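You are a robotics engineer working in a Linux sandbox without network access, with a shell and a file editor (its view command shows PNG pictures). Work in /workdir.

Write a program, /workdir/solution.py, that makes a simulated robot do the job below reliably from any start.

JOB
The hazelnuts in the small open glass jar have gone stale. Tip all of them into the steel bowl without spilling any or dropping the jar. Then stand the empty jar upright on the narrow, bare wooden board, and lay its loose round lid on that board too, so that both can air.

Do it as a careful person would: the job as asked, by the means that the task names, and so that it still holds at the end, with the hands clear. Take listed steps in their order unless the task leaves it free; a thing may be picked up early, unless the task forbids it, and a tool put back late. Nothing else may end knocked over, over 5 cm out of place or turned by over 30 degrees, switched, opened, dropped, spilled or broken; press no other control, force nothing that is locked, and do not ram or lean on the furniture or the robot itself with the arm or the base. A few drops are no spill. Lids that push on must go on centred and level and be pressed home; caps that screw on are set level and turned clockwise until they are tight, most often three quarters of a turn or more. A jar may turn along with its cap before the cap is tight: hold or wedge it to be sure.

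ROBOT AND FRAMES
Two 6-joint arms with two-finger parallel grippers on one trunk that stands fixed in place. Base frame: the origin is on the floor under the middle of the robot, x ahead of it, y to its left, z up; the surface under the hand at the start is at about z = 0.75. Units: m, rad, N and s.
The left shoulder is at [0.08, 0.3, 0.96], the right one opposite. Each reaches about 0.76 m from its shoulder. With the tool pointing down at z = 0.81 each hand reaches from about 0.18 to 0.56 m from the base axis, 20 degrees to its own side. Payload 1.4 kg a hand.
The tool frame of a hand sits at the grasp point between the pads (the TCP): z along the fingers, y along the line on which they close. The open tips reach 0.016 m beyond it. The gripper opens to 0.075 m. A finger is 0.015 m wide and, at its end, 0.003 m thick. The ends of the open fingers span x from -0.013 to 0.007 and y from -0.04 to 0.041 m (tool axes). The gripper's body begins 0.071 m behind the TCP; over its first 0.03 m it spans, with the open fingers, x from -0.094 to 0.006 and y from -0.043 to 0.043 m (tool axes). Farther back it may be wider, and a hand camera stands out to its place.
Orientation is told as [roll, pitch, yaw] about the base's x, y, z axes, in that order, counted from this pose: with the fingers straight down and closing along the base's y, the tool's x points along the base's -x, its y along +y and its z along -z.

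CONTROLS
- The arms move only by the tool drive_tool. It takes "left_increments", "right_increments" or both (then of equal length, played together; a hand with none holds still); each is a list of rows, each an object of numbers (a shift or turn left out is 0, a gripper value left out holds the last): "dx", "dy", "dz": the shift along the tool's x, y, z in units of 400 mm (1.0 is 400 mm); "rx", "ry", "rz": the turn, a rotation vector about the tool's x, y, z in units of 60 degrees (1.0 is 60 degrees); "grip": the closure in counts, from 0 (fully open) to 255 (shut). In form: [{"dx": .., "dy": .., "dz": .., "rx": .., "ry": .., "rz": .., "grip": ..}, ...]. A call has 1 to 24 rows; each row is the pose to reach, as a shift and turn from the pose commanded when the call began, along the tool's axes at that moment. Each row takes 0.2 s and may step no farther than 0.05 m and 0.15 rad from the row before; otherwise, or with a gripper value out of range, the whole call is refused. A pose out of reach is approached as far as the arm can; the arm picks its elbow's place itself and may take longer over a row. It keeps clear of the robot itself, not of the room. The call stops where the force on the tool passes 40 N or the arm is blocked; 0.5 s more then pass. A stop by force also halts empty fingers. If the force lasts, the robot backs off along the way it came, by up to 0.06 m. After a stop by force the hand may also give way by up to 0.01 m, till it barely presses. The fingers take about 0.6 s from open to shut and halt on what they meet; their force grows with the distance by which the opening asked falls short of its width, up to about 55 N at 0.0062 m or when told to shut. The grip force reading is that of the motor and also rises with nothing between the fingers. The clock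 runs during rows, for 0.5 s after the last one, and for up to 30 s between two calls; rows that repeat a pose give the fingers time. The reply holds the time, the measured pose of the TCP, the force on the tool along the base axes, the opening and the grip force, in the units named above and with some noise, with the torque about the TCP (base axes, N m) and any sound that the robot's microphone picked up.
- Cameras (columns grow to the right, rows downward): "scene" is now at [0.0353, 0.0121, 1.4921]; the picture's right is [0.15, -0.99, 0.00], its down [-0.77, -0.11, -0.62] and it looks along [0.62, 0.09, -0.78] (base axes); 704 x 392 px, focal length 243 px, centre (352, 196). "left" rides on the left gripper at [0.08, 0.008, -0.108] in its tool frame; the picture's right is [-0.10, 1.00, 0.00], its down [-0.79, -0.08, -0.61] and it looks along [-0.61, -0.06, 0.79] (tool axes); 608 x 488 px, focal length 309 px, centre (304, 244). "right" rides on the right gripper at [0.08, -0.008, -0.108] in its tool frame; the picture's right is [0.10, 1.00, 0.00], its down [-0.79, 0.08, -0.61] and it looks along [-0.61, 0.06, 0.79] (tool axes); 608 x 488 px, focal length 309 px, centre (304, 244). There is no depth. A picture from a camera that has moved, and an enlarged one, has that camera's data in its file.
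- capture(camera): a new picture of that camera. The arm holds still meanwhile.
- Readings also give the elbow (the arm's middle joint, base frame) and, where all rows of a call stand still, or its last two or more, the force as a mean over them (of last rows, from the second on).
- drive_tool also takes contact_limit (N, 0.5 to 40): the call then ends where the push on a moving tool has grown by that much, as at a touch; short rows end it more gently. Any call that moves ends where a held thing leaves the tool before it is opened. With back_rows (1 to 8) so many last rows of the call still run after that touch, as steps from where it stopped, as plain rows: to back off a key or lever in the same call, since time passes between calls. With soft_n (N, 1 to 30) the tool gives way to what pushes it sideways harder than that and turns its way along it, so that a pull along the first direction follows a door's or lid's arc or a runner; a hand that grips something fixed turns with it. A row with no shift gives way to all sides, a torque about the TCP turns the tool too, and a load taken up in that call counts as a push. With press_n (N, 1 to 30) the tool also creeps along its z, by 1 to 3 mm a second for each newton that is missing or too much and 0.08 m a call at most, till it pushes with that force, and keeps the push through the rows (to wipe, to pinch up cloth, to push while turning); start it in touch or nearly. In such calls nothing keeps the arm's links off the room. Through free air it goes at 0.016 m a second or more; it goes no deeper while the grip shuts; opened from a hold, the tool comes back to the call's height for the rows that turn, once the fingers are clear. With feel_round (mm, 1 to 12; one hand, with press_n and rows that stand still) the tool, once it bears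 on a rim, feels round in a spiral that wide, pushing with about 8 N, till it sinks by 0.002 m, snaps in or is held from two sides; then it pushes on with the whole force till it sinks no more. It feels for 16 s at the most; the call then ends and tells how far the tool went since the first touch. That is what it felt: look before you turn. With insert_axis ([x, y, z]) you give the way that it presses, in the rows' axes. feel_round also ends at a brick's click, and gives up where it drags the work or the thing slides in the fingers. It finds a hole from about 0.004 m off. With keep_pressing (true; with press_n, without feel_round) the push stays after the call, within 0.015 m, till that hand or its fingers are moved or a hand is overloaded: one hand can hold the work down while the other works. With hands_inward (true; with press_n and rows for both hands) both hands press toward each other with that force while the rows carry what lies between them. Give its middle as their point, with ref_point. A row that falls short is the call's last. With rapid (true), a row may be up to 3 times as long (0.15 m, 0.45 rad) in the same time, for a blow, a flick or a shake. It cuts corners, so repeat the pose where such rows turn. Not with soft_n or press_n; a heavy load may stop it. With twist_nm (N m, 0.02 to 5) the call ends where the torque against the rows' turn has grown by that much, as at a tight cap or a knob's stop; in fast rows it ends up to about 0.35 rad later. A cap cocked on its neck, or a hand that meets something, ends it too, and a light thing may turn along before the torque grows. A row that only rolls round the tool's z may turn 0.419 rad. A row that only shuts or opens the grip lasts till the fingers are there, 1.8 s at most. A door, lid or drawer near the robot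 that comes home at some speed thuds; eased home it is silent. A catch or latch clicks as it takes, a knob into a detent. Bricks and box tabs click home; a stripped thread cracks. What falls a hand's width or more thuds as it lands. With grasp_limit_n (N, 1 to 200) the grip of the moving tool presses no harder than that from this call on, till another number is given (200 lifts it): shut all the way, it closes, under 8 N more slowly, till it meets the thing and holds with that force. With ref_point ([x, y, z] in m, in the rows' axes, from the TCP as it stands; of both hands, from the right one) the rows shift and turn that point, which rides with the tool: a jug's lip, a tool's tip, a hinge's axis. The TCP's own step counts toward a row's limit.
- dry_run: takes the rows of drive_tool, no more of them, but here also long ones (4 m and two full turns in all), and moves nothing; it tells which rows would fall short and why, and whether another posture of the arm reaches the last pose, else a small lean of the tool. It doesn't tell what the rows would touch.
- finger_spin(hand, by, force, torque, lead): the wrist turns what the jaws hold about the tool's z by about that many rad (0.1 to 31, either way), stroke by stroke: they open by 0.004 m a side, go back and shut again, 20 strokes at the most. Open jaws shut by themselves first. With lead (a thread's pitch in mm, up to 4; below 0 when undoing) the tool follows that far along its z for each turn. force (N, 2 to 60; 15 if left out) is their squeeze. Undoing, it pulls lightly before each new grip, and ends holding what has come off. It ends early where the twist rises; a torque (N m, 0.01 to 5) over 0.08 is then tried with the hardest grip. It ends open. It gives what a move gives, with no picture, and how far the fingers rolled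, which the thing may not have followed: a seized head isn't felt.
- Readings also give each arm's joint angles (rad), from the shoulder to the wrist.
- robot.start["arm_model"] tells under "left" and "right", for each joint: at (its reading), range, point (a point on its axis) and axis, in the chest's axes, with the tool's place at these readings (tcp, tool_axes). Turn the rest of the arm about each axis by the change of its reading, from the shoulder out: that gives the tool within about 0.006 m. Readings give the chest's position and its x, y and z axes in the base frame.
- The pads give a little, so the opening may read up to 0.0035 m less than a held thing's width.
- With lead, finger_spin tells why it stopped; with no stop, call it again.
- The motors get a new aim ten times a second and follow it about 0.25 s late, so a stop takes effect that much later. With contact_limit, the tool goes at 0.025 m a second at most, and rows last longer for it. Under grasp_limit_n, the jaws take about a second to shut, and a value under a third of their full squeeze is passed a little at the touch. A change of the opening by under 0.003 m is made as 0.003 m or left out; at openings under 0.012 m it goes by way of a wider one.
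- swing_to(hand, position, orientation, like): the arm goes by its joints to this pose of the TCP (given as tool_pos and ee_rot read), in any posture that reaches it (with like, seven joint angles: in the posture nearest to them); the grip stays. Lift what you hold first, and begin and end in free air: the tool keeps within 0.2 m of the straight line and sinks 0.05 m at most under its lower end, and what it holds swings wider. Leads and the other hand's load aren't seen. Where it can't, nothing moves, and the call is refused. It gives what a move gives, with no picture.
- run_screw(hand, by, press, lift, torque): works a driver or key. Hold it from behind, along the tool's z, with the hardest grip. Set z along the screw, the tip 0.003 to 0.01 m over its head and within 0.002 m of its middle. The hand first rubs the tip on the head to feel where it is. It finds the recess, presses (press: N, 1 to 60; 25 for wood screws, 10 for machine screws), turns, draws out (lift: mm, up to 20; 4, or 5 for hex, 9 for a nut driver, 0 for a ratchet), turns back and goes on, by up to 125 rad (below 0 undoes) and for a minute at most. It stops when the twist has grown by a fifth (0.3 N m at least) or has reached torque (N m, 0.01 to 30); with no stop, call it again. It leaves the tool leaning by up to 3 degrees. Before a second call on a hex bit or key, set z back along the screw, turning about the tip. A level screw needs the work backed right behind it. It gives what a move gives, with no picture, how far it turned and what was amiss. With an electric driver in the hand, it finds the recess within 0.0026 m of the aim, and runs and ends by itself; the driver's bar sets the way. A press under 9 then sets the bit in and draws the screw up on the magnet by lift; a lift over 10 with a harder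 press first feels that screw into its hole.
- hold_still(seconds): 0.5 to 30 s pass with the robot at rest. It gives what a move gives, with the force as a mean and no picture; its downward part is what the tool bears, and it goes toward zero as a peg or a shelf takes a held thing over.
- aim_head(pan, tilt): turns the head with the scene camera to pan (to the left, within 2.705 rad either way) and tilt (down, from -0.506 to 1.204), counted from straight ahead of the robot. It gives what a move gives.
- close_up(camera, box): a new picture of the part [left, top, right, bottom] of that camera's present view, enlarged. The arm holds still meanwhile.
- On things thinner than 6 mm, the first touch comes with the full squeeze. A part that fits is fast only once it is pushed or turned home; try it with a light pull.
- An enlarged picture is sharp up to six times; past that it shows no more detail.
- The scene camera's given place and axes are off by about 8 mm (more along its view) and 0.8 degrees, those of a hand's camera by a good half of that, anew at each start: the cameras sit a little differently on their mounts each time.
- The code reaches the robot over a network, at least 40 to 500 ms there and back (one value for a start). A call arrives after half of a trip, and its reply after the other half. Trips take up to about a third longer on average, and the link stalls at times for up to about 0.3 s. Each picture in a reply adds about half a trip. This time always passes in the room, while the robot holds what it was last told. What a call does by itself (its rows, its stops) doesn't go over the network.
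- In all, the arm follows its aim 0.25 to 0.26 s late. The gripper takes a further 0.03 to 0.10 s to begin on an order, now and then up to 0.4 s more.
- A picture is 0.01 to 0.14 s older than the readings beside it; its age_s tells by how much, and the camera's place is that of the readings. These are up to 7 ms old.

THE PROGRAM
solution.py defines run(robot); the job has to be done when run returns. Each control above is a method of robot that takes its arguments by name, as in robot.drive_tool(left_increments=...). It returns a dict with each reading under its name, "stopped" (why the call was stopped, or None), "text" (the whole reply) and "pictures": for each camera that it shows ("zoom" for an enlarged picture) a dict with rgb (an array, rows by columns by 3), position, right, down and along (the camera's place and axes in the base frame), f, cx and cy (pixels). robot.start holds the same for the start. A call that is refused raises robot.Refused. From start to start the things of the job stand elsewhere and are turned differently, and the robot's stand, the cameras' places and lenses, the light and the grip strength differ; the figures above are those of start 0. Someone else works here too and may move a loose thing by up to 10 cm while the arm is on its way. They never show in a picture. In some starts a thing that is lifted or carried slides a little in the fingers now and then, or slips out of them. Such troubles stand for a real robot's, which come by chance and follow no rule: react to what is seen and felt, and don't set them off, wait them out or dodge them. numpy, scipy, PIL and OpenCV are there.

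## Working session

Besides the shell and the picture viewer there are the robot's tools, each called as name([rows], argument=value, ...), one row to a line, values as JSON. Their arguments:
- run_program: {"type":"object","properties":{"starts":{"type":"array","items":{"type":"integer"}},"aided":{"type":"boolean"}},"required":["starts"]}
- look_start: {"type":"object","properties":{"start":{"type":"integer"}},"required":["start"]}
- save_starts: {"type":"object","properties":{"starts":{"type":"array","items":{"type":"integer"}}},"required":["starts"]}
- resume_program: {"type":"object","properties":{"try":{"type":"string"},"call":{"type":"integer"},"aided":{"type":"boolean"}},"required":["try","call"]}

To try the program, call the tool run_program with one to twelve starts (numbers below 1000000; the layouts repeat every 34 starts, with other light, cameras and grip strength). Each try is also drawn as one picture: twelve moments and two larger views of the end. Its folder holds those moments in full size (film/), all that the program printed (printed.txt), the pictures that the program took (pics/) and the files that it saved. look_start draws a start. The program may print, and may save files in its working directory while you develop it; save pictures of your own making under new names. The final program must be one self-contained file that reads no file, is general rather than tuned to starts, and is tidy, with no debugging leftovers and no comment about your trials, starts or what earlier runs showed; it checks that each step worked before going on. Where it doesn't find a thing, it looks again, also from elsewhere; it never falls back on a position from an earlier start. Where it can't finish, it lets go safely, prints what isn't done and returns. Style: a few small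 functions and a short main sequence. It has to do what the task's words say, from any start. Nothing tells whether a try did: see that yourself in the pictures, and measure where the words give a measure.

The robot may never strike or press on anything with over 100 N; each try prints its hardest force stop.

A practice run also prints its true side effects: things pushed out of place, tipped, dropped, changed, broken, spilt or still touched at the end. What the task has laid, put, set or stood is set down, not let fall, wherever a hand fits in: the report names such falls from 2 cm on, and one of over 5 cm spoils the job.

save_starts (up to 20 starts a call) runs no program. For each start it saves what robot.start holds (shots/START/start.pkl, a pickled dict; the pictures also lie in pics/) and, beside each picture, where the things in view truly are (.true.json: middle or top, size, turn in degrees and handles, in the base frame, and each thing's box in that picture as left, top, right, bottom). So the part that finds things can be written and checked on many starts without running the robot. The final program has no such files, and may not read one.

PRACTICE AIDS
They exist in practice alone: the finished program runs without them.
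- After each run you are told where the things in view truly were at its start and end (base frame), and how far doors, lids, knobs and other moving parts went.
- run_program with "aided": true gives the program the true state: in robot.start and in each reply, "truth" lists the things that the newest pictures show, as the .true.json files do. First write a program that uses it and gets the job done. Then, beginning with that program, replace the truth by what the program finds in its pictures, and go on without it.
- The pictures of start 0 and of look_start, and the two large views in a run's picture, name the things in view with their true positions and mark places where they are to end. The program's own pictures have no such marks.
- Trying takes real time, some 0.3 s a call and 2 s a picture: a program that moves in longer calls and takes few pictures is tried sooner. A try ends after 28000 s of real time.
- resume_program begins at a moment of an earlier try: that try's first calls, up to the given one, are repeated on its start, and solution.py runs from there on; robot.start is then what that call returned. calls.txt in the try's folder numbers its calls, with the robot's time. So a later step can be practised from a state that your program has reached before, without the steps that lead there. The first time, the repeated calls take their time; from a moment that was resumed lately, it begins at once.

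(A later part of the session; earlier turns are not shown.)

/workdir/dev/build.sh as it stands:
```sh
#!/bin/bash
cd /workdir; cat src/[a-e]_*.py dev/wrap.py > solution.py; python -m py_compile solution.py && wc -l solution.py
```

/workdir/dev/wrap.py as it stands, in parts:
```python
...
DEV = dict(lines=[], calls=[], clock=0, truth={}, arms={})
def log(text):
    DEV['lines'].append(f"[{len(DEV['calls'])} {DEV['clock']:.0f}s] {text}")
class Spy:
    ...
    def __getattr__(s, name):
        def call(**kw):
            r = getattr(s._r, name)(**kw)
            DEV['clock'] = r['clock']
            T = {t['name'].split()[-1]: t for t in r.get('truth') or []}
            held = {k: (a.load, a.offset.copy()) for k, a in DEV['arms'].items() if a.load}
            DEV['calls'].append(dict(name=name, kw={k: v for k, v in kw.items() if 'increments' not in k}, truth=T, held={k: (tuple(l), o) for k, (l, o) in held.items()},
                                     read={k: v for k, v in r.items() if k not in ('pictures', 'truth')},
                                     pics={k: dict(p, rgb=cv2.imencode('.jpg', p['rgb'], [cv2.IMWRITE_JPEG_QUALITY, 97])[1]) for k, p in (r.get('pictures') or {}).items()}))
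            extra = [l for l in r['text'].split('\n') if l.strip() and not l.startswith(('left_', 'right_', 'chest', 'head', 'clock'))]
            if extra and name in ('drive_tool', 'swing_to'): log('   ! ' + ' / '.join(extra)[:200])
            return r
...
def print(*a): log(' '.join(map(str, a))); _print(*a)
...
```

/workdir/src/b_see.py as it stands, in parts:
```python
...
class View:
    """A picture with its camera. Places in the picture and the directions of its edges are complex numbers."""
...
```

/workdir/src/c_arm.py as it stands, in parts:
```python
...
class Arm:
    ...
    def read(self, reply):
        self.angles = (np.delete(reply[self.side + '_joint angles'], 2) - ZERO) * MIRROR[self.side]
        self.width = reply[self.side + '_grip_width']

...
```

```bash
cd /workdir; cat src/a_model.py src/b_see.py
```

```text
"""Tips the hazelnuts into the steel bowl, then puts the jar and its lid on the bare board."""
from collections import namedtuple

import cv2
import numpy as np
from scipy.optimize import least_squares
from scipy.spatial.transform import Rotation

X, Y, UP = np.eye(3)
RNG = np.random.default_rng(0)


class Mishap(Exception):
    """A step did not work out."""


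# ---------------------------------------------------------------- geometry

def turn(axis, angle=1.0):
    vec = np.asarray(axis, float) * np.asarray(angle, float)[..., None]
    return Rotation.from_rotvec(vec.reshape(-1, 3)).as_matrix().reshape(vec.shape[:-1] + (3, 3))


def rotvec(rot):
    return Rotation.from_matrix(rot).as_rotvec()


def heading(angle):
    return np.stack([np.cos(angle), np.sin(angle), np.zeros_like(angle)], -1)


def unit(vec):
    return vec / np.linalg.norm(vec, axis=-1, keepdims=True)


def place(pos, rot, points):
    return pos[..., None, :] + points @ np.swapaxes(rot, -1, -2)


def circle(radius, z=0.0):
    return radius * heading(np.linspace(0, 2 * np.pi, 37)) + UP * z


def polyline(corners, counts):
    sides = [np.linspace(a, b, n, endpoint=False) for a, b, n in zip(corners, corners[1:], counts)]
    return np.vstack(sides + [corners[-1]])


# ---------------------------------------------------------------- the things

# outline: the edges by which a thing is known, `level` above its foot; tone: > 0 if it is grey inside them;
# faintest: the lowest match that counts as seeing it.
Thing = namedtuple('Thing', 'outline level tone faintest radius height')
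TABLE = 0.75
WORKSPACE = np.array([0.53, 0.0, TABLE])
BOWL = Thing(circle(0.104), 0.101, 0.5, 0.2, 0.104, 0.101)
LID = Thing(circle(0.0286), 0.015, 0.7, 0.33, 0.029, 0.015)
JAR = Thing(np.vstack([circle(0.0288), circle(0.0255, 0.0012)]), 0.1, -0.7, 0.29, 0.034, 0.114)
BOARD = Thing(polyline(np.array([(1, 1, 0), (-1, 1, 0), (-1, -1, 0), (1, -1, 0), (1, 1, 0)]) * [0.118, 0.049, 0],
                       (14, 14, 14, 14)), 0.011, -0.7, 0.2, 0.06, 0.012)
THINGS = {'bowl': BOWL, 'lid': LID, 'jar': JAR, 'board': BOARD}
BOARD_HALF = np.array([0.12, 0.05])
MOUTH = 0.024
ANYTHING = [(0.6, 0.0, 0.7, TABLE + BOARD.height + JAR.height)]  # an obstacle that stands for the whole table

# pinch: height of the grip above the foot; depth: its place along the fingers; weight in N;
# dips: slopes of the fingers in degrees, each with a cost; hull: spheres (height, radius) round the thing.
Handling = namedtuple('Handling', 'pinch depth weight dips hull')
HANDLING = {'jar': Handling(0.07, 0.003, 3.3, {55: 0, 42: 0.2, 32: 0.5, 23: 1},
                            ((0.03, 0.038), (0.07, 0.038), (0.1, 0.031))),
            'lid': Handling(0.0125, 0.007, 0.2, {75: 0, 60: 0.1, 50: 0.3, 43: 0.8}, ((0.015, 0.03),))}
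POURING_DIPS = (147, 154)  # past the vertical: the camera is on top and looks into the jar
LEANS = {0: 0, 8: 2.5}  # degrees by which a thing may be set down tilted to gain reach, each with a cost


# ---------------------------------------------------------------- the arm's model

DOWN = np.diag([-1.0, 1.0, -1.0])
ROOT = {'left': np.array([0.06, 0.3, 0.96]), 'right': np.array([0.06, -0.3, 0.96])}
MIRROR = {'left': np.array([-1, 1, 1, 1, -1, -1]), 'right': np.ones(6)}
ZERO = np.array([0, 0, 0, 0, np.pi / 2, 0])
PARKED = {'left': np.array([1.2, -0.45, 1.9, 1.0, 0, 0]), 'right': np.array([-1.2, -0.45, 1.9, 1.0, 0, 0])}
SHOULDER, UPPER, FORE, SKEW, WRIST = 0.02, 0.264, 0.2522, 0.24, 0.074
HAND = np.array([0.044, 0.0, 0.1663])
LOW = np.array([-2.58, -1.536, SKEW, -1.536, -1.536, -2.059])
HIGH = np.array([2.58, 2.059, 3.054, 1.536, 1.536, 2.059])
STIFFNESS = np.array([80, 80, 80, 10, 10, 10])
FRICTION = np.array([0.002, 0.011, 0.008, 0.007, 0.003, 0.003])
DECK = np.array([0.16, 0.42, 0.89])  # front, side and top of the robot's own platform
HULL = np.array([(x, s * y, z, r) for x, y, z, r in ((-0.003, 0.039, 0.008, 0.01), (-0.012, 0.042, -0.025, 0.016),
                                                     (-0.02, 0.05, -0.065, 0.024), (-0.075, 0.055, -0.082, 0.022))
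                 for s in (1, -1)]
                + [(-0.075, 0, -0.09, 0.026), (-0.044, 0, -0.12, 0.035), (-0.044, 0, -0.166, 0.04),
                   (0, 0, -0.125, 0.015), (0.04, 0, -0.122, 0.012), (0.085, 0, -0.115, 0.02)])
FINGER = polyline([(0.0054, 0.0553, -0.0356), (0.0054, 0.0452, -0.0103), (0.0054, 0.0405, 0.0154),
                   (0.0054, 0.0375, 0.0154), (-0.007, 0.0375, 0.0127), (-0.0343, 0.0375, -0.0256)], (8, 7, 1, 4, 12))
FINGERS = np.vstack([FINGER, FINGER[::-1] * [1, -1, 1]])


def attitude(yaw, dip):
    return turn(UP, yaw) @ turn(Y, np.radians(dip - 90)) @ DOWN


def forward(side, q):
    """The tool's position and axes, and points along the arm, at joint angles q."""
    swing = turn(UP, q[..., 0])
    elbow = ROOT[side] + swing @ X * SHOULDER + swing @ turn(Y, q[..., 1]) @ UP * UPPER
    knuckle = elbow + swing @ turn(Y, q[..., 1] + q[..., 2] - SKEW) @ UP * FORE
    link = swing @ turn(Y, q[..., 1:4].sum(-1))
    wrist = knuckle + link @ UP * WRIST
    rot = link @ turn(X, q[..., 4]) @ turn(UP, q[..., 5])
    links = [*np.linspace(knuckle, elbow, 5), wrist - link @ X * 0.06]
    return wrist + rot @ HAND, rot, np.stack(links, -2)


def inverse(side, pos, rot):
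    """Joint angles for a pose of the tool, and how far they stay within their limits (below 0: out of reach)."""
    wrist = pos - rot @ HAND - ROOT[side]
    swing = np.arctan2(wrist[..., 1], wrist[..., 0])
    m = turn(UP, -swing) @ rot
    pitch = np.arctan2(m[..., 0, 2], m[..., 2, 2]) % (2 * np.pi)
    out = np.hypot(wrist[..., 0], wrist[..., 1]) - SHOULDER - WRIST * np.sin(pitch)
    up = wrist[..., 2] - WRIST * np.cos(pitch)
    span = np.hypot(out, up)
    bend = np.arccos(np.clip((span ** 2 - UPPER ** 2 - FORE ** 2) / (2 * UPPER * FORE), -1, 1))
    lift = np.arctan2(out, up) - np.arctan2(FORE * np.sin(bend), UPPER + FORE * np.cos(bend))
    q = np.stack([swing, lift, bend + SKEW, pitch - lift - bend - SKEW,
                  -np.arcsin(np.clip(m[..., 1, 2], -1, 1)), np.arctan2(m[..., 1, 0], m[..., 1, 1])], -1)
    slack = np.minimum(q - LOW, HIGH - q)
    slack[..., 2] = np.minimum(HIGH[2] - q[..., 2], (UPPER + FORE - span) * 10)
    return q, slack.min(-1)


def spheres(side, q, hull):
    """Centres and radii of spheres that cover the hand (`hull`, in the tool frame) and the forearm."""
    pos, rot, links = forward(side, q)
    return np.concatenate([place(pos, rot, hull[:, :3]), links], -2), np.r_[hull[:, 3], [0.042] * links.shape[-2]]


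def clearance(side, q, obstacles, hull=HULL, floor=TABLE):
    """The gap between the arm and the table, the deck or upright cylinders (x, y, radius, top) higher than `floor`."""
    centres, radii = spheres(side, q, hull)
    gap = np.minimum(centres[..., 2] - TABLE, np.linalg.norm(np.maximum(abs(centres) - DECK, 0), axis=-1))
    gap[..., :2] += 0.02  # the fingertips may go down to the table
    for x, y, radius, top in obstacles:
        aside = np.hypot(centres[..., 0] - x, centres[..., 1] - y) - radius
        gap = np.minimum(gap, np.hypot(np.maximum(aside, 0), np.maximum(centres[..., 2] - top, 0)) + (top < floor + 0.002))
    return (gap - radii).min(-1)


def raised(side, q, level):
    """The posture q with the shoulder lifted until the tool is about at `level`."""
    pos, _, links = forward(side, q)
    angle = max(level - pos[2], 0) / np.linalg.norm(links[0] - ROOT[side])
    return np.clip(q + angle * np.array([0, -1, 0, 1, 0, 0]), LOW + 0.05, HIGH - 0.05)


# ---------------------------------------------------------------- seeing

class View:
    """A picture with its camera. Places in the picture and the directions of its edges are complex numbers."""

    def __init__(self, picture):
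        self.origin = np.array(picture['position'])
        self.axes = np.array([picture['right'], picture['down'], picture['along']])
        self.f, self.centre = picture['f'], complex(picture['cx'], picture['cy'])
        rgb = cv2.GaussianBlur(picture['rgb'].astype(np.float32), (0, 0), 0.8) + 12
        self.warmth = (rgb[..., 0] - rgb[..., 2]) / rgb.max(2)
        self.grey = np.clip((0.38 - self.warmth) / 0.2, 0, 1)
        slopes = [np.gradient(c, axis=1) + 1j * np.gradient(c, axis=0) for c in (np.log(rgb.sum(2)), 1.5 * self.warmth)]
        self.edges = sum(s ** 2 for s in slopes) / (sum(abs(s) ** 2 for s in slopes) + 0.03 ** 2)
        self.hidden = np.zeros(self.grey.shape, np.uint8)

    def move(self, pos, rot):
        self.origin, self.axes = pos + rot @ self.origin, self.axes @ rot.T

    def project(self, points):
        seen = (points - self.origin) @ self.axes.T
        return self.centre + self.f * (seen[..., 0] + 1j * seen[..., 1]) / np.maximum(seen[..., 2], 0.01)

    def hide(self, centres, radii):
        """Marks what lies behind some spheres as neither for nor against a match."""
        sizes = self.f * radii / np.maximum((centres - self.origin) @ self.axes[2], 0.05)
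        for spot, size in zip(self.project(centres), sizes):
            cv2.circle(self.hidden, (int(spot.real), int(spot.imag)), int(size), 1, -1)

    def sample(self, image, spots, outside=0):
        rows = np.clip(spots.imag + 1, 0, image.shape[0] + 1).astype(int)
        columns = np.clip(spots.real + 1, 0, image.shape[1] + 1).astype(int)
        return np.pad(image, 1, constant_values=outside)[rows, columns]

    def lines(self, sigma):
        """Edges that stand out from the texture round them, blurred by sigma pixels."""
        pair = np.dstack([self.edges.real, self.edges.imag]).astype(np.float32)
        pair = cv2.GaussianBlur(pair, (0, 0), sigma) - cv2.GaussianBlur(pair, (0, 0), 3 * sigma + 3)
        return pair[..., 0] + 1j * pair[..., 1]

    def match(self, lines, off_tone, outline, poses):
        """How well edges follow an outline all round, at each of many poses."""
        spots = self.project(place(poses[:, :3], turn(poses[:, 3:]), outline))
        along = np.diff(spots)
        way, middles = np.conj(along / abs(along)) ** 2, spots[:, :-1] + along / 2
        edge = np.where(self.sample(self.hidden, middles), 0.14, -(self.sample(lines, middles) * way).real)
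        quarters = np.array([part.mean(1) for part in np.array_split(edge, 4, axis=1)])
        inside = self.sample(off_tone, 0.6 * spots[:, ::4] + 0.4 * spots.mean(1, keepdims=True)).mean(1)
        return (quarters.mean(0) - 0.6 * quarters.std(0)) * (1 - abs(way.mean(1)) ** 4) * (1 - inside)

    def fit(self, outline, tone, guess, spread, count):
        """The pose (position, rotation vector) within guess +- spread at which an outline matches best, and its match."""
        guess, spread = np.array(guess, float), np.array(spread, float)
        pixel = np.linalg.norm(guess[:3] - self.origin) / self.f
        size = np.linalg.norm(outline - outline.mean(0), axis=1).mean()
        off_tone = abs(tone) * (self.grey if tone < 0 else 1 - self.grey) * (1 - self.hidden)
        poses = guess + spread * RNG.uniform(-1, 1, (count, 6))
        for blur in np.geomspace(0.004, 0.0002, 16):
            lines = self.lines(max(blur / pixel, 1))
            score = np.concatenate([self.match(lines, off_tone, outline, part)
                                    for part in np.array_split(poses, len(poses) // 1000)])
            best = poses[np.argsort(-score)[:int(20 + blur * 60000)]]
            a, b, c = best[RNG.integers(len(best), size=(3, 2000))]
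            step = (b - c) * RNG.random((2000, 1)) + blur / np.repeat([1, size], 3) * RNG.normal(size=(2000, 6))
            poses = np.vstack([best, np.clip(a + step * RNG.random((2000, 1)), guess - spread, guess + spread)])
        return best[0], score.max()

    def find(self, thing, foot, reach):
        """The foot, turn and match of a level thing within `reach` (x, y) of `foot`."""
        spread = [*reach, 0.02, 0, 0, 1.7 if thing is BOARD else 0]
        count = int(4000 + np.prod(reach) * (2e6 if thing is BOARD else 3e5))
        pose, match = self.fit(thing.outline, thing.tone, [*foot + UP * thing.level, 0, 0, 0], spread, count)
        return self.onto(pose[:3], foot[2] + thing.level) - UP * thing.level, pose[5], match

    def onto(self, point, z):
        """Where the line of sight through a point passes the height z."""
        return self.origin + (point - self.origin) * (z - self.origin[2]) / (point[2] - self.origin[2])


class Scene:
    """Where the things stand, as the head camera sees them."""

    def __init__(self, robot):
        self.robot, self.feet, self.along, self.free = robot, {}, None, None
        self.bias = np.zeros(3)  # from where the head camera puts a thing to where the hands find it
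        self.aim(0.0, 1.0)

    def aim(self, pan, tilt):
        self.robot.aim_head(pan=pan, tilt=tilt)
        self.wide = View(self.robot.capture(camera='scene')['pictures']['scene'])

    def close_up(self, point, f):
        size = 2 * np.array([self.wide.centre.real, self.wide.centre.imag])
        half = size / 2 * min(self.wide.f / f, 1)
        spot = self.wide.project(point)
        middle = np.clip([spot.real, spot.imag], half, size - half)
        box = np.r_[middle - half, middle + half].astype(int).tolist()
        view = View(self.robot.close_up(camera='scene', box=box)['pictures']['zoom'])
        view.move(self.bias, np.eye(3))
        return view

    def correct(self, shift):
        self.bias = self.bias + shift
        self.feet = {name: foot + shift for name, foot in self.feet.items()}

    def overview(self):
        return self.close_up(WORKSPACE, 400)

    def track(self, name, near=None, arm=None):
        """Looks for a thing near a place (its last one by default) and tells whether it was seen."""
        thing = THINGS[name]
        near = np.r_[(self.feet[name] if near is None else near)[:2], TABLE]
        view = self.close_up(near + UP * thing.level, 750)
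        if arm:
            view.hide(*spheres(arm.side, arm.goal, arm.hull() + [0, 0, 0, 0.012]))
        foot, yaw, match = view.find(thing, near, (0.12, 0.12))
        log(f'track {name} {foot.round(3)} {match:.2f}')
        if match < thing.faintest:
            return False
        if thing is BOARD:
            self.along = heading(yaw)
        elif name in HANDLING and 'board' in self.feet:
            on_top = view.onto(foot + UP * thing.level, TABLE + BOARD.height + thing.level) - UP * thing.level
            foot = on_top if self.margin(on_top) > 0 else foot
        self.feet[name] = foot
        return True

    def search(self, view, names):
        """Looks for things all over a view and returns those that it did not show."""
        return [name for name in names if not self.track(name, view.find(THINGS[name], WORKSPACE, (0.37, 0.6))[0])]

    def margin(self, foot):
        """How far a place lies inside the board's edges."""
        offset = foot - self.feet['board']
        return (BOARD_HALF - abs(offset @ np.c_[self.along, np.cross(UP, self.along)])).min(-1)

    def obstacles(self, but=None, **moved):
        """The things, save one, as upright cylinders (x, y, radius, top)."""
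        feet = {**self.feet, **moved}
        return [(*(foot + self.along * s)[:2], THINGS[name].radius, foot[2] + THINGS[name].height)
                for name, foot in feet.items() if name != but
                for s in ((-0.08, -0.027, 0.027, 0.08) if name == 'board' else (0,))]

    def board_spots(self):
        """Places on the board, in rows of three across it."""
        return np.array([self.feet['board'] + UP * BOARD.height + self.along * s + np.cross(UP, self.along) * t
                         for s in np.linspace(-0.08, 0.08, 11) for t in (-0.01, 0, 0.01)])

    def free_spots(self):
        """Places on the bare table top: far from any edge, and in the same clear area as that round the board."""
        view, cell = self.overview(), 0.004
        grid = np.dstack(np.broadcast_arrays(*np.mgrid[0.16:0.96:cell, -0.64:0.64:cell], TABLE))
        plain = view.sample(abs(view.lines(1)), view.project(grid), outside=1) < 0.3
        room = cv2.distanceTransform(plain.astype(np.uint8), cv2.DIST_L2, 5) * cell
        areas = cv2.connectedComponents((room > 0.045).astype(np.uint8))[1]
        beside = (areas > 0) & (np.linalg.norm(grid - self.feet['board'], axis=-1) < 0.22)
        free = (areas == np.bincount(areas[beside], minlength=1).argmax()) & (room > 0.06) & (grid[..., 0] < 0.75)
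        return grid[::8, ::8][free[::8, ::8]]
```

```bash
cd /workdir; cat src/c_arm.py src/d_plan.py
```

```text
# ---------------------------------------------------------------- moving

# A thing in the hand: its foot and axis in the tool frame, and the grip's opening on it.
Load = namedtuple('Load', 'name dip foot axis width')


def loaded_hull(name, foot, axis):
    return np.vstack([HULL] + [[*foot + axis * height, radius] for height, radius in HANDLING[name].hull])


def subdivide(side, start, path, step, angle):
    """A path of postures with enough put in between that the tool shifts and turns by no more than so much."""
    postures = [start]
    for q in path:
        pos, rot, _ = forward(side, np.linspace(postures[-1], q, 9))
        shift = np.linalg.norm(np.diff(pos, axis=0), axis=1).max() * 8
        twist = np.linalg.norm(rotvec(np.swapaxes(rot[:-1], 1, 2) @ rot[1:]), axis=1).max() * 8
        postures += list(np.linspace(postures[-1], q, int(max(shift / step, twist / angle)) + 2)[1:])
    return postures[1:]


class Arm:
    """One arm, driven in its true joint angles: the read ones plus offsets that it learns from its camera."""

    def __init__(self, robot, side):
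        self.robot, self.side = robot, side
        self.offset, self.sightings, self.mounts = np.zeros(6), [], []
        self.load, self.weight = None, 0.0
        self.read(robot.start)
        self.stop_here()

    def read(self, reply):
        self.angles = (np.delete(reply[self.side + '_joint angles'], 2) - ZERO) * MIRROR[self.side]
        self.width = reply[self.side + '_grip_width']

    def pose(self):
        return forward(self.side, self.angles + self.offset)[:2]

    def hull(self):
        return loaded_hull(self.load.name, self.load.foot, self.load.axis) if self.load else HULL

    def stop_here(self):
        self.goal, self.command = self.angles + self.offset, self.angles
        self.way, self.trim = np.zeros(6), np.zeros(6)

    def sag(self, q):
        """How far the joints give for each newton in the hand."""
        return (forward(self.side, q)[0][2] - forward(self.side, q + 1e-4 * np.eye(6))[0][:, 2]) / 1e-4 / STIFFNESS

    def aim(self, q):
        """The command that brings the soft, sticky joints to q."""
        self.way = np.where(abs(q - self.goal) > 4e-4, np.sign(q - self.goal), self.way)
        self.goal = q
        command = q - self.offset - self.weight * self.sag(q) + FRICTION * self.way + self.trim
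        return np.clip(command, LOW + 0.01, HIGH - 0.01)

    def follow(self, path, step=0.035, angle=0.11, **row):
        commands = [self.aim(q) for q in subdivide(self.side, self.goal, path, step, angle)]
        commands = np.array(subdivide(self.side, self.command, commands, 0.046, 0.14))
        for part in np.array_split(commands, (len(commands) + 23) // 24):
            (start, axes, _), (pos, rot, _) = forward(self.side, self.command), forward(self.side, part)
            moves = np.c_[(pos - start) @ axes / 0.4, rotvec(axes.T @ rot) / (np.pi / 3)].tolist()
            rows = [dict(zip(('dx', 'dy', 'dz', 'rx', 'ry', 'rz'), move), **row) for move in moves]
            reply = self.robot.drive_tool(**{self.side + '_increments': rows})
            self.read(reply)
            self.command = part[-1]
            if reply['stopped']:
                self.stop_here()
            if self.load and self.width < self.load.width - 0.02:
                name, self.load, self.weight = self.load.name, None, 0.0
                raise Mishap(f'the {name} slipped out of the hand')
            if reply['stopped']:
                raise Mishap(f"the {self.side} arm was stopped: {reply['stopped']}")

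    def line(self, pos, rot=None, **pace):
        start, axes, _ = forward(self.side, self.goal)
        share = np.linspace(0, 1, int(np.linalg.norm(pos - start) / 0.025) + 2)[1:]
        twist = np.zeros(3) if rot is None else rotvec(axes.T @ rot)
        self.follow(inverse(self.side, start + (pos - start) * share[:, None], axes @ turn(twist, share))[0], **pace)

    def travel(self, q, obstacles):
        """Goes to a posture by the lowest way that clears the obstacles."""
        for level in np.arange(TABLE, TABLE + 0.4, 0.02):
            ends = [raised(self.side, end, level) for end in (self.goal, q)]
            if clearance(self.side, np.linspace(*ends, 30), obstacles, self.hull()).min() > (0.02 if self.load else 0.04):
                break
        self.trim = np.zeros(6)
        self.follow([*ends, q])

    def settle(self):
        """Takes up what is left between the goal and the posture reached, weighing the load by it."""
        error = self.goal - self.angles - self.offset
        if self.load:
            sag = self.sag(self.goal)
            extra = np.clip(-(sag @ error) / (sag @ sag), -self.weight, 3)
            self.weight, error = self.weight + extra, error + extra * sag
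        self.trim = self.trim + error
        self.way = np.where(abs(error) > 0.002, np.sign(error), self.way)
        self.follow([self.goal])

    def grip(self, closure):
        self.follow([self.goal], grip=closure)

    def park(self):
        """Takes the arm out of the head camera's view."""
        if abs(self.angles - PARKED[self.side]).max() > 0.2:
            self.travel(PARKED[self.side] + self.offset, ANYTHING)
            pos, rot, _ = forward(self.side, self.command)
            self.read(self.robot.swing_to(hand=self.side, position=pos.tolist(),
                                          orientation=Rotation.from_matrix(rot @ DOWN).as_euler('xyz').tolist(),
                                          like=np.insert(self.command * MIRROR[self.side] + ZERO, 2, 0).tolist()))

    def view(self):
        """The hand camera's view in the tool frame, with its mount measured on the open fingers."""
        reply = self.robot.capture(camera=self.side)
        self.read(reply)
        view = View(reply['pictures'][self.side])
        axes = Rotation.from_euler('xyz', reply[self.side + '_ee_rot']).as_matrix() @ DOWN
        view.move(-axes.T @ reply[self.side + '_tool_pos'], axes.T)
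        if not self.load:
            self.mounts.append(view.fit(FINGERS, 0, np.zeros(6), [0.016] * 3 + [0] * 3, 8000)[0][:3])
        view.move(-np.median(self.mounts, axis=0), np.eye(3))
        return view

    def sight(self, scene, name, reach):
        """Finds a thing's foot from close by, and learns the errors of the arm and of the head camera from it."""
        thing, view = THINGS[name], self.view()
        pos, rot = self.pose()
        view.move(pos, rot)
        top = scene.feet[name] + UP * thing.level
        pose, match = view.fit(thing.outline, max(thing.tone, 0), [*top, 0, 0, 0],
                               [reach, reach, reach / 2, reach * 3, reach * 3, 0], int(reach * 1.5e6))
        log(f'sight {name} {((pose[:3] - top) * 1e3).round(1)} {np.degrees(pose[3:5]).round(1)} {match:.2f}')
        if match < 0.22:
            raise Mishap(f'the {name} is not under the hand')
        obliqueness = 1 - unit(top - view.origin)[2] ** 2  # a circle shows its lean only when seen from the side
        seen = (pose[:3] - pos) @ rot
        self.sightings.append((self.angles, seen, turn(pose[3:]) @ UP @ rot * obliqueness, top - scene.bias))
        self.calibrate()
        pos, rot = self.pose()
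        scene.correct((pos + rot @ seen - top) * [1, 1, 0])
        log(f'   offset {np.degrees(self.offset).round(1)} bias {(scene.bias * 1e3).round(1)} dz {(pos + rot @ seen - top)[2] * 1e3:.1f}')
        return pos + rot @ seen - UP * thing.level

    def calibrate(self):
        """The joint offsets that best explain all sightings, allowing for the head camera's own error."""
        angles, seen, axis, tops = map(np.array, zip(*self.sightings))

        def misfit(unknown):
            pos, rot, _ = forward(self.side, angles + unknown[:6])
            miss = pos + (rot @ seen[..., None])[..., 0] - tops - [*unknown[6:], 0]
            lean = (rot @ axis[..., None])[:, :2]
            return np.r_[unknown / [0.02, 0.02, 0.02, 0.035, 0.03, 0.055, 0.01, 0.01], miss.ravel() / 0.003, lean.ravel() / 0.012]

        offset = least_squares(misfit, np.zeros(8), loss='soft_l1', f_scale=2).x[:6]
        self.goal, self.offset = self.goal + offset - self.offset, offset


# ---------------------------------------------------------------- planning

Carry = namedtuple('Carry', 'cost side dip spot')
YAWS = np.radians(np.arange(0, 360, 6))


def grasp_point(name, foot, rot):
    return foot + UP * HANDLING[name].pinch - rot[..., 2] * HANDLING[name].depth


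def lookout(name, foot, rot, share=1.0):
    """Where the tool hovers to look at a thing: above it and a little back."""
    return foot + UP * THINGS[name].level + share * (UP * 0.09 - 0.03 * unit(rot[..., 2] * [1, 1, 0]))


def grasp_costs(name, side, dip, feet, obstacles):
    """How awkward it is to hold a thing at each of some places from each side of it; infinite where it can't be done."""
    rot, feet = attitude(YAWS, dip), np.reshape(feet, (-1, 1, 3))
    low, high = grasp_point(name, feet, rot), lookout(name, feet, rot)
    q, slack = inverse(side, np.linspace(low, high, 3), rot)
    slack = slack.min(0)
    gap = np.zeros_like(slack)
    if (slack > 0.05).any():
        floor = np.broadcast_to(feet[..., 2], slack.shape)[slack > 0.05, None]
        gap[slack > 0.05] = clearance(side, q[:, slack > 0.05], obstacles, floor=floor).min(0)
    cost = 0.04 / np.maximum(slack, 0.05) + 0.012 / np.maximum(gap, 0.003) + 0.3 * abs(q[0, ..., 4])
    return np.where(gap > 0.003, cost, np.inf)


def leaving_costs(name, side, dip, feet, obstacles):
    """The like for setting a thing down, with a further axis in front for its lean."""
    return np.array([grasp_costs(name, side, dip - lean, feet, obstacles) + cost for lean, cost in LEANS.items()])


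def carry_costs(name, sources, targets, obstacles):
    """The ways to hold a thing, and what each costs from every source to every target."""
    holds, costs = [], []
    for side in ROOT:
        for dip, dislike in HANDLING[name].dips.items():
            take = grasp_costs(name, side, dip, sources, obstacles).min(1)
            holds.append((side, dip))
            costs.append(dislike + take[:, None] + leaving_costs(name, side, dip, targets, obstacles).min((0, 2)))
    return holds, np.array(costs)


def best_carry(name, source, spots, spot_costs, obstacles):
    holds, costs = carry_costs(name, source, spots, obstacles)
    costs = costs[:, 0] + spot_costs
    hold, spot = np.unravel_index(costs.argmin(), costs.shape)
    return Carry(costs.min(), *holds[hold], spots[spot])


def board_costs(scene, name):
    """Places on the board and their costs: away from its edges is safest, and the jar has to leave room for the lid."""
    spots = scene.board_spots()

    def costs(thing):
        return 0.012 / (scene.margin(spots) - thing.radius) + 40 * ((spots - spots.mean(0)) ** 2).sum(1)

    def lid_costs(jar):
        apart = np.linalg.norm((spots - jar)[:, :2], axis=1)
        return costs(LID) + np.where(apart > 0.075, 20 * np.maximum(0.105 - apart, 0), np.inf)

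    if name == 'lid':
        return spots, lid_costs(scene.feet['jar'])
    later = [(carry_costs('lid', scene.feet['lid'], spots, scene.obstacles('lid', jar=jar))[1] + lid_costs(jar)).min()
             for jar in spots[1::3]]
    return spots, costs(JAR) + np.repeat(np.minimum(later, 20), 3)


def pour_path(side, foot, axis, bowl, steepest, short):
    """The smoothest run of postures that tilts the jar from 60 degrees to `steepest` with its lip low over the bowl,
    `short` of the middle, and its cost; foot and axis are the jar's in the tool frame."""
    across = unit(np.cross(Y, axis))
    upright = np.stack([across, np.cross(axis, across), axis])
    hull = loaded_hull('jar', foot, axis)
    rim = TABLE + BOWL.height
    way, spin = (grid.ravel() for grid in np.meshgrid(*[np.radians(np.arange(0, 360, 8))] * 2))
    ahead = heading(way)
    aim = (bowl - short * unit((bowl - ROOT[side]) * [1, 1, 0])) * [1, 1, 0]
    cost = paths = None
    for tilt in np.radians(np.arange(60, steepest + 1, 10)):
        tip = turn(np.cross(UP, ahead), tilt)
        rot = tip @ turn(UP, way + spin) @ upright
        lip = rot @ (foot + axis * JAR.height) + (tip @ ahead[..., None])[..., 0] * MOUTH
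        pos = aim - ahead * 0.025 * np.sin(tilt) - lip * [1, 1, 0]
        centres = place(pos, rot, hull[:, :3])
        aside = np.maximum(np.linalg.norm(centres[..., :2] - bowl[:2], axis=-1) - BOWL.radius, 0)
        overlap = (hull[:, 3] + 0.022) ** 2 - aside ** 2
        floor = np.where(overlap > 0, rim + np.sqrt(abs(overlap)), TABLE + 0.04 + hull[:, 3])
        pos[:, 2] = (floor - centres[..., 2]).max(1)
        q, slack = inverse(side, pos, rot)
        fine = slack > 0.08
        if fine.any():
            fine[fine] = clearance(side, q[fine], [(*bowl[:2], BOWL.radius, rim)]) > 0.018
        if not fine.any():
            return np.inf, None
        q, fall = q[fine], (pos + lip)[fine, 2] - rim
        own = fall * (10 if tilt > 1.6 else 1) + 0.02 / slack[fine]
        if cost is None:
            cost, paths = own + 0.2 * (q[:, 4:] ** 2).sum(1), q[:, None]
        else:
            step = q[:, None] - paths[:, -1]
            total = cost + np.where(abs(step).max(-1) < 0.4, 4 * (step ** 2).sum(-1), np.inf)
            cost, paths = total.min(1) + own, np.concatenate([paths[total.argmin(1)], q[:, None]], 1)
    return cost.min(), paths[cost.argmin()]


def best_pour(side, foot, axis, bowl):
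    options = []
    for steepest in (160, 150):
        for short in (0, 0.02, 0.04, 0.05, 0.06):
            cost, path = pour_path(side, foot, axis, bowl, steepest, short)
            options.append((cost + (160 - steepest) * 0.25 + 1500 * short ** 2, path))
            if cost < np.inf:
                break
    return min(options, key=lambda option: option[0])


def pouring_costs(scene, feet):
    """The ways to hold the jar for pouring, and what each costs from each of some places."""
    holds, costs = [(side, dip) for side in ROOT for dip in POURING_DIPS], []
    for side, dip in holds:
        rot = attitude(0.0, dip)
        pouring = best_pour(side, -grasp_point('jar', np.zeros(3), rot) @ rot, UP @ rot, scene.feet['bowl'])[0]
        costs.append(pouring + grasp_costs('jar', side, dip, feet, scene.obstacles('jar')).min(1))
    return holds, np.array(costs)
```

```bash
cd /workdir; cat src/e_job.py
```

```text
# ---------------------------------------------------------------- the job

def other_views(scene, arms):
    """Views of the table from the head, turned ever farther, and then from each hand."""
    yield scene.overview()
    for pan, tilt in ((0.35, 1.1), (-0.35, 1.1), (0.0, 1.0)):
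        scene.aim(pan, tilt)
        yield scene.overview()
    for side, arm in arms.items():
        arm.travel(inverse(side, ROOT[side] * [1, 0.5, 1] + [0.33, 0, 0.1], attitude(0.0, 100))[0], ANYTHING)
        view = arm.view()
        view.move(*arm.pose())
        arm.park()
        yield view


def survey(scene, arms):
    """Clears the hands away and finds all four things."""
    for arm in arms.values():
        arm.grip(0)
        arm.park()
    lost = [name for name in THINGS if name not in scene.feet or not scene.track(name)]
    views = other_views(scene, arms)
    while lost:
        view = next(views, None)
        if view is None:
            raise Mishap(f'the {lost[0]} is not to be seen')
        lost = scene.search(view, lost)
    scene.free = scene.free_spots()


def has_moved(scene, name, arm):
    """Looks at a thing again past the arm."""
    before, along = scene.feet[name], scene.along
    scene.track(name, arm=arm)
    return np.linalg.norm(scene.feet[name] - before) > 0.012 or abs(along @ scene.along) < 0.99


def pick(scene, arm, name, dip):
    """Looks at a thing from ever closer, grips it and lifts it a little."""
    costs = grasp_costs(name, arm.side, dip, scene.feet[name], scene.obstacles(name))[0]
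    rot = attitude(YAWS[costs.argmin()], dip)
    arm.travel(inverse(arm.side, lookout(name, scene.feet[name], rot), rot)[0], scene.obstacles())
    foot = arm.sight(scene, name, 0.04)
    for _ in range(2):
        arm.line(lookout(name, foot, rot, 0.5 if dip > 40 else 1.0), rot)
        arm.settle()
        foot = arm.sight(scene, name, 0.012)
    target = grasp_point(name, foot, rot)
    for share in (0.5, 1.0):
        arm.line(target + (1 - share) * UP * (forward(arm.side, arm.goal)[0] - target), rot, step=0.012)
        log(f'down {((arm.pose()[0] - forward(arm.side, arm.goal)[0]) @ rot * 1e3).round(1)}')
        if np.linalg.norm(arm.pose()[0] - forward(arm.side, arm.goal)[0]) > 0.012:
            raise Mishap(f'the fingers did not get round the {name}')
        arm.settle()
    pos, axes = arm.pose()
    arm.grip(255)
    log(f'width {arm.width}')
    if abs(arm.width - 2 * THINGS[name].radius) > 0.007:
        raise Mishap(f'the fingers did not close on the {name}')
    arm.load = Load(name, dip, (foot - pos) @ axes * [1, 0, 1], unit(UP @ axes * [1, 0, 1]), arm.width)
    arm.weight = HANDLING[name].weight
    arm.line(target + UP * 0.025, step=0.012)
    arm.settle()
    log(f'lifted, weight {arm.weight:.2f}')


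def hover(scene, arm, spots, spot_costs):
    """Brings the load over the best of some places; returns the tool's position that would stand it there."""
    name, dip, foot = arm.load[:3]
    costs = leaving_costs(name, arm.side, dip, spots, scene.obstacles(name)) + np.reshape(spot_costs, (-1, 1))
    if np.isinf(costs.min()):
        raise Mishap(f'there is no room to set the {name} down')
    lean, spot, yaw = np.unravel_index(costs.argmin(), costs.shape)
    rot = attitude(YAWS[yaw], dip - list(LEANS)[lean])
    target = spots[spot] - rot @ foot + UP * THINGS[name].radius * np.sin(np.radians(list(LEANS)[lean]))
    arm.travel(inverse(arm.side, target + UP * 0.03, rot)[0], scene.obstacles(name))
    arm.settle()
    log(f'hover {spots[spot].round(3)} lean {lean} cost {costs.min():.1f} weight {arm.weight:.2f}')
    return target


def set_down(scene, arm, target):
    """Lowers the load until the arm no longer follows, lets go and backs off."""
    name, lags = arm.load.name, []
    for height in np.arange(0.012, -0.03, -0.004):
        arm.line(target + UP * height, step=0.01)
        lags.append(arm.pose()[0][2] - target[2] - height)
        if lags[-1] > min(lags) + 0.005:
            break
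    else:
        raise Mishap(f'the {name} found nothing to stand on')
    pos, rot = arm.pose()
    log(f'touch {((pos - target) * 1e3).round(1)} lags {(np.array(lags) * 1e3).round(1)}')
    scene.feet[name] = foot = pos + rot @ arm.load.foot
    arm.load, arm.weight = None, 0.0
    arm.follow([arm.angles + arm.offset])
    arm.grip(0)
    arm.line(lookout(name, foot, rot), step=0.015)


def pour(scene, arm):
    """Tilts the held jar slowly over the bowl, rocks the last nuts out and brings it back."""
    for _ in range(3):
        cost, path = best_pour(arm.side, arm.load.foot, arm.load.axis, scene.feet['bowl'])
        if np.isinf(cost):
            raise Mishap('the bowl is out of reach')
        arm.travel(path[0], scene.obstacles('jar'))
        if not has_moved(scene, 'bowl', arm):
            break
    arm.settle()
    log(f'pour cost {cost:.1f} knots {len(path)} weight {arm.weight:.2f}')
    try:
        arm.follow(path[1:4], angle=0.08)
        arm.follow(path[4:], step=0.012, angle=0.035)
        for _ in range(2):
            arm.follow([path[-2], path[-1], path[-1], path[-1]])
        arm.view()
    finally:
        if arm.load:
            arm.follow(path[abs(path - arm.goal).sum(1).argmin()::-1])


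def empty_jar(scene, arms):
    """Empties the jar, first bringing it within the pouring arm's reach if need be. It stays in the hand."""
    holds, costs = pouring_costs(scene, scene.feet['jar'])
    if costs.min() > 10:
        staged = pouring_costs(scene, scene.free)[1].min(0) + 3 * np.linalg.norm(scene.free - scene.feet['jar'], axis=1)
        carry = best_carry('jar', scene.feet['jar'], scene.free, staged, scene.obstacles('jar'))
        log(f'direct {costs.min():.1f} staged {carry}')
        if carry.cost < costs.min():
            pick(scene, arms[carry.side], 'jar', carry.dip)
            set_down(scene, arms[carry.side], hover(scene, arms[carry.side], scene.free, staged))
            survey(scene, arms)
            holds, costs = pouring_costs(scene, scene.feet['jar'])
    if np.isinf(costs.min()):
        raise Mishap('no arm can bring the jar over the bowl')
    side, dip = holds[costs.argmin()]
    log(f'pouring with {side} {dip}')
    pick(scene, arms[side], 'jar', dip)
    pour(scene, arms[side])


def destinations(scene, name):
    """Places on the board, and on the table for a change of grip, with what they cost."""
    spots, costs = board_costs(scene, name)
    table = scene.free if scene.feet[name][2] > TABLE + 0.006 else np.vstack([scene.feet[name], scene.free])
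    onward = (carry_costs(name, table, spots, scene.obstacles(name))[1] + costs).min((0, 2))
    return np.vstack([spots, table]), np.r_[costs, onward + 2 + 3 * np.linalg.norm(table - scene.feet[name], axis=1)]


def put_on_board(scene, arms, name):
    """Moves the jar or the lid until it is seen to lie wholly on the board."""
    for _ in range(4):
        arm = next((arm for arm in arms.values() if arm.load), None)
        if not arm:
            if scene.margin(scene.feet[name]) > THINGS[name].radius - 0.001:
                return
            carry = best_carry(name, scene.feet[name], *destinations(scene, name), scene.obstacles(name))
            log(f'carry {carry}')
            if np.isinf(carry.cost):
                raise Mishap(f'no arm can bring the {name} to the board')
            arm = arms[carry.side]
            pick(scene, arm, name, carry.dip)
        target = hover(scene, arm, *destinations(scene, name))
        if has_moved(scene, 'board', arm):
            target = hover(scene, arm, *destinations(scene, name))
        set_down(scene, arm, target)
        survey(scene, arms)
        log(f'margin {scene.margin(scene.feet[name]):.3f}')
    raise Mishap(f'the {name} is not wholly on the board')


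def put_back(scene, arms):
    for arm in arms.values():
        if arm.load:
            spots = np.vstack([scene.feet[arm.load.name], scene.free])
            set_down(scene, arm, hover(scene, arm, spots, 10 * np.linalg.norm(spots - spots[0], axis=1)))


def attempt(scene, arms, step, *details):
    """Does a step, and after a mishap puts down what is held, looks round and tries again."""
    for tries in range(5):
        try:
            if tries or not scene.feet:
                put_back(scene, arms)
                survey(scene, arms)
            step(scene, arms, *details)
            return True
        except Mishap as mishap:
            print(f'Trouble: {mishap}.')
    return False


def run(robot):
    scene, arms = Scene(robot), {side: Arm(robot, side) for side in ROOT}
    steps = {'tipping the hazelnuts into the bowl': (empty_jar,),
             'standing the jar on the board': (put_on_board, 'jar'),
             'laying the lid on the board': (put_on_board, 'lid')}
    for task, step in steps.items():
        if not attempt(scene, arms, *step):
            print('Not done:', task)
            return
    print('Done.')
```

```bash
cd /workdir; ls runs/ | tail -20; ls runs/010_start6; cat runs/010_start6/log.txt | tail -20; python - <<'E'
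import pickle
L=pickle.load(open('runs/008_start11/log.pkl','rb'))
print(type(L), len(L))
x=L[0] if isinstance(L,list) else L
print(x.keys() if hasattr(x,'keys') else type(x))
E
cat runs/010_start6/calls.txt
```

```text
003_start0
004_start30
005_start30
006_start11
007_start11
008_start11
009_start0
009_start1
009_start10
009_start11
009_start2
009_start3
009_start4
009_start5
009_start6
009_start7
009_start8
009_start9
010_start6
calls.pkl
calls.txt
film
film.png
log.txt
pics
printed.txt
solution.py
[1 1s] Traceback (most recent call last):
  File "solution.py", line 838, in run
    try: _run(Spy(robot))
         ~~~~^^^^^^^^^^^^
  File "solution.py", line 800, in run
    scene, arms = Scene(robot), {side: Arm(robot, side) for side in ROOT}
                  ~~~~~^^^^^^^
  File "solution.py", line 243, in __init__
    self.aim(0.0, 1.0)
    ~~~~~~~~^^^^^^^^^^
  File "solution.py", line 247, in aim
    self.wide = View(self.robot.capture(camera='scene')['pictures']['scene'])
                     ~~~~~~~~~~~~~~~~~~^^^^^^^^^^^^^^^^
  File "solution.py", line 822, in call
    DEV['clock'] = r['clock']
                   ~^^^^^^^^^
KeyError: 'clock'

[1 1s] real 3s
<class 'list'> 20
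dict_keys(['tag', 'cam', 'pic', 'truth', 'read'])
1 1.2 s aim_head
2 1.3 s capture
```

```bash
cd /workdir; cat runs/008_start11/calls.txt | head -30; ls runs/008_start11/pics | head -20; grep -n "capture\|hold_still" runs/008_start11/solution.py; python - <<'E'
import pickle
L=pickle.load(open('runs/008_start11/log.pkl','rb'))
x=L[5]
print(x['tag'],x['cam'],{k:v for k,v in x['pic'].items() if k!='rgb'}); print(x['read'])
E
```

```text
1 1.2 s drive_tool
2 4.2 s drive_tool
3 5.4 s drive_tool
4 8.3 s drive_tool
5 8.4 s capture
6 13.8 s drive_tool
7 16.2 s drive_tool
8 17.1 s drive_tool
9 17.9 s drive_tool
10 17.9 s capture
11 18.9 s drive_tool
12 19.7 s drive_tool
13 19.7 s capture
14 20.7 s drive_tool
15 21.5 s drive_tool
16 21.5 s capture
17 21.6 s close_up
18 21.7 s capture
19 22.5 s drive_tool
20 23.3 s drive_tool
21 23.4 s capture
22 25.8 s drive_tool
23 25.8 s capture
24 27.3 s drive_tool
25 27.4 s capture
26 29.2 s drive_tool
27 29.2 s capture
28 32.5 s drive_tool
29 32.6 s capture
30 32.6 s close_up
022_zoom.json
022_zoom.png
023_scene.json
023_scene.png
026_left.json
026_left.png
028_left.json
028_left.png
031_left.json
031_left.png
033_left.json
033_left.png
036_left.json
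036_left.png
037_zoom.json
037_zoom.png
045_left.json
045_left.png
049_left.json
049_left.png
186:    if X is None: r=robot.capture(camera=cam);p=r['pictures'][cam]
196:    SCENE[0]=robot.capture(camera='scene')['pictures']['scene']
212:        r=robot.hold_still(seconds=0.7)
60 scene {'position': array([ 0.0347, -0.0093,  1.4908]), 'right': array([-0.1146, -0.9934,  0.    ]), 'down': array([-0.7864,  0.0907, -0.611 ]), 'along': array([ 0.607 , -0.07  , -0.7916]), 'f': 887.7, 'cx': 503.3, 'cy': 348.8, 'age_s': 0.029}
{'stopped': None, 'text': "clock: 32.5\nleft_tool_pos: [0.6931, -0.0122, 0.9439]\nleft_ee_rot: [1.096, 0.323, -2.054]\nleft_force: [-15.1, 9.9, -2.2]\nleft_torque: [0.01, -0.03, -0.09]\nleft_grip_width: 0.0655\nleft_gripper_force: 51.4\nleft_joint angles: [0.569, 1.044, 0.0, 1.0, -0.012, 1.794, -1.822]\nleft_elbow: [0.2692, 0.166, 1.0929]\nright_tool_pos: [0.1541, -0.5408, 1.0754]\nright_ee_rot: [0.004, -0.698, -1.203]\nright_force: [0.7, 0.2, 0.9]\nright_torque: [0.04, -0.02, 0.06]\nright_grip_width: 0.0749\nright_gripper_force: 0.0\nright_joint angles: [-1.201, -0.461, 0.0, 1.902, 1.002, 1.569, 0.002]\nright_elbow: [0.0251, -0.2091, 1.1959]\nleft joints allow a turn about the tool's z of: [0.175, -3.84]\nchest position: [0.0002, 0.0, 0.9601]\nchest axes: [[1.0, 0.0, -0.0001], [0.0, 1.0, 0.0], [0.0001, 0.0, 1.0]]\nhead pan, tilt: [-0.115, 0.913]", 'clock': 32.5, 'left_tool_pos': [0.6931, -0.0122, 0.9439], 'left_ee_rot': [1.096, 0.323, -2.054], 'left_force': [-15.1, 9.9, -2.2], 'left_torque': [0.01, -0.03, -0.09], 'left_grip_width': 0.0655, 'left_gripper_force': 51.4, 'left_joint angles': [0.569, 1.044, 0.0, 1.0, -0.012, 1.794, -1.822], 'left_elbow': [0.2692, 0.166, 1.0929], 'right_tool_pos': [0.1541, -0.5408, 1.0754], 'right_ee_rot': [0.004, -0.698, -1.203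], 'right_force': [0.7, 0.2, 0.9], 'right_torque': [0.04, -0.02, 0.06], 'right_grip_width': 0.0749, 'right_gripper_force': 0.0, 'right_joint angles': [-1.201, -0.461, 0.0, 1.902, 1.002, 1.569, 0.002], 'right_elbow': [0.0251, -0.2091, 1.1959], "left joints allow a turn about the tool's z of": [0.175, -3.84], 'chest position': [0.0002, 0.0, 0.9601], 'chest axes': [[1.0, 0.0, -0.0001], [0.0, 1.0, 0.0], [0.0001, 0.0, 1.0]], 'head pan, tilt': [-0.115, 0.913]}
```

```bash
cd /workdir; python - <<'E'
import re
p='src/c_arm.py'; s=open(p).read()
s=s.replace("""        reply = self.robot.capture(camera=self.side)
        self.read(reply)
        view = View(reply['pictures'][self.side])
""","""        reply = self.robot.hold_still(seconds=0.5)
        self.read(reply)
        view = View(self.robot.capture(camera=self.side)['pictures'][self.side])
""")
open(p,'w').write(s)
p='dev/wrap.py'; s=open(p).read()
s=s.replace("DEV['clock'] = r['clock']","DEV['clock'] = r.get('clock', DEV['clock'])").replace("r['text'].split","r.get('text', '').split")
open(p,'w').write(s)
E
dev/build.sh
```

```text
842 solution.py
```

run_program(starts=[6], aided=true)

```text
start 6: the program ran to its end; ended at 202 s after 146 calls; force stops 0; side effects: none; picture: runs/011_start6/film.png
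truly, at the start (base frame, m): hazelnuts jar middle [0.312, 0.139, 0.807], turned -13.0 degrees; mixing bowl middle [0.558, 0.358, 0.801], turned -74.0 degrees; serving board middle [0.585, -0.024, 0.756], turned 22.0 degrees; lid middle [0.33, -0.046, 0.757], turned -180.0 degrees
truly, at the end (base frame, m): hazelnuts jar middle [0.634, 0.001, 0.819], turned -52.0 degrees; mixing bowl middle [0.558, 0.358, 0.801], turned -74.0 degrees; serving board middle [0.585, -0.024, 0.756], turned 22.0 degrees; lid middle [0.529, -0.049, 0.769], turned 168.0 degrees
Done.
```

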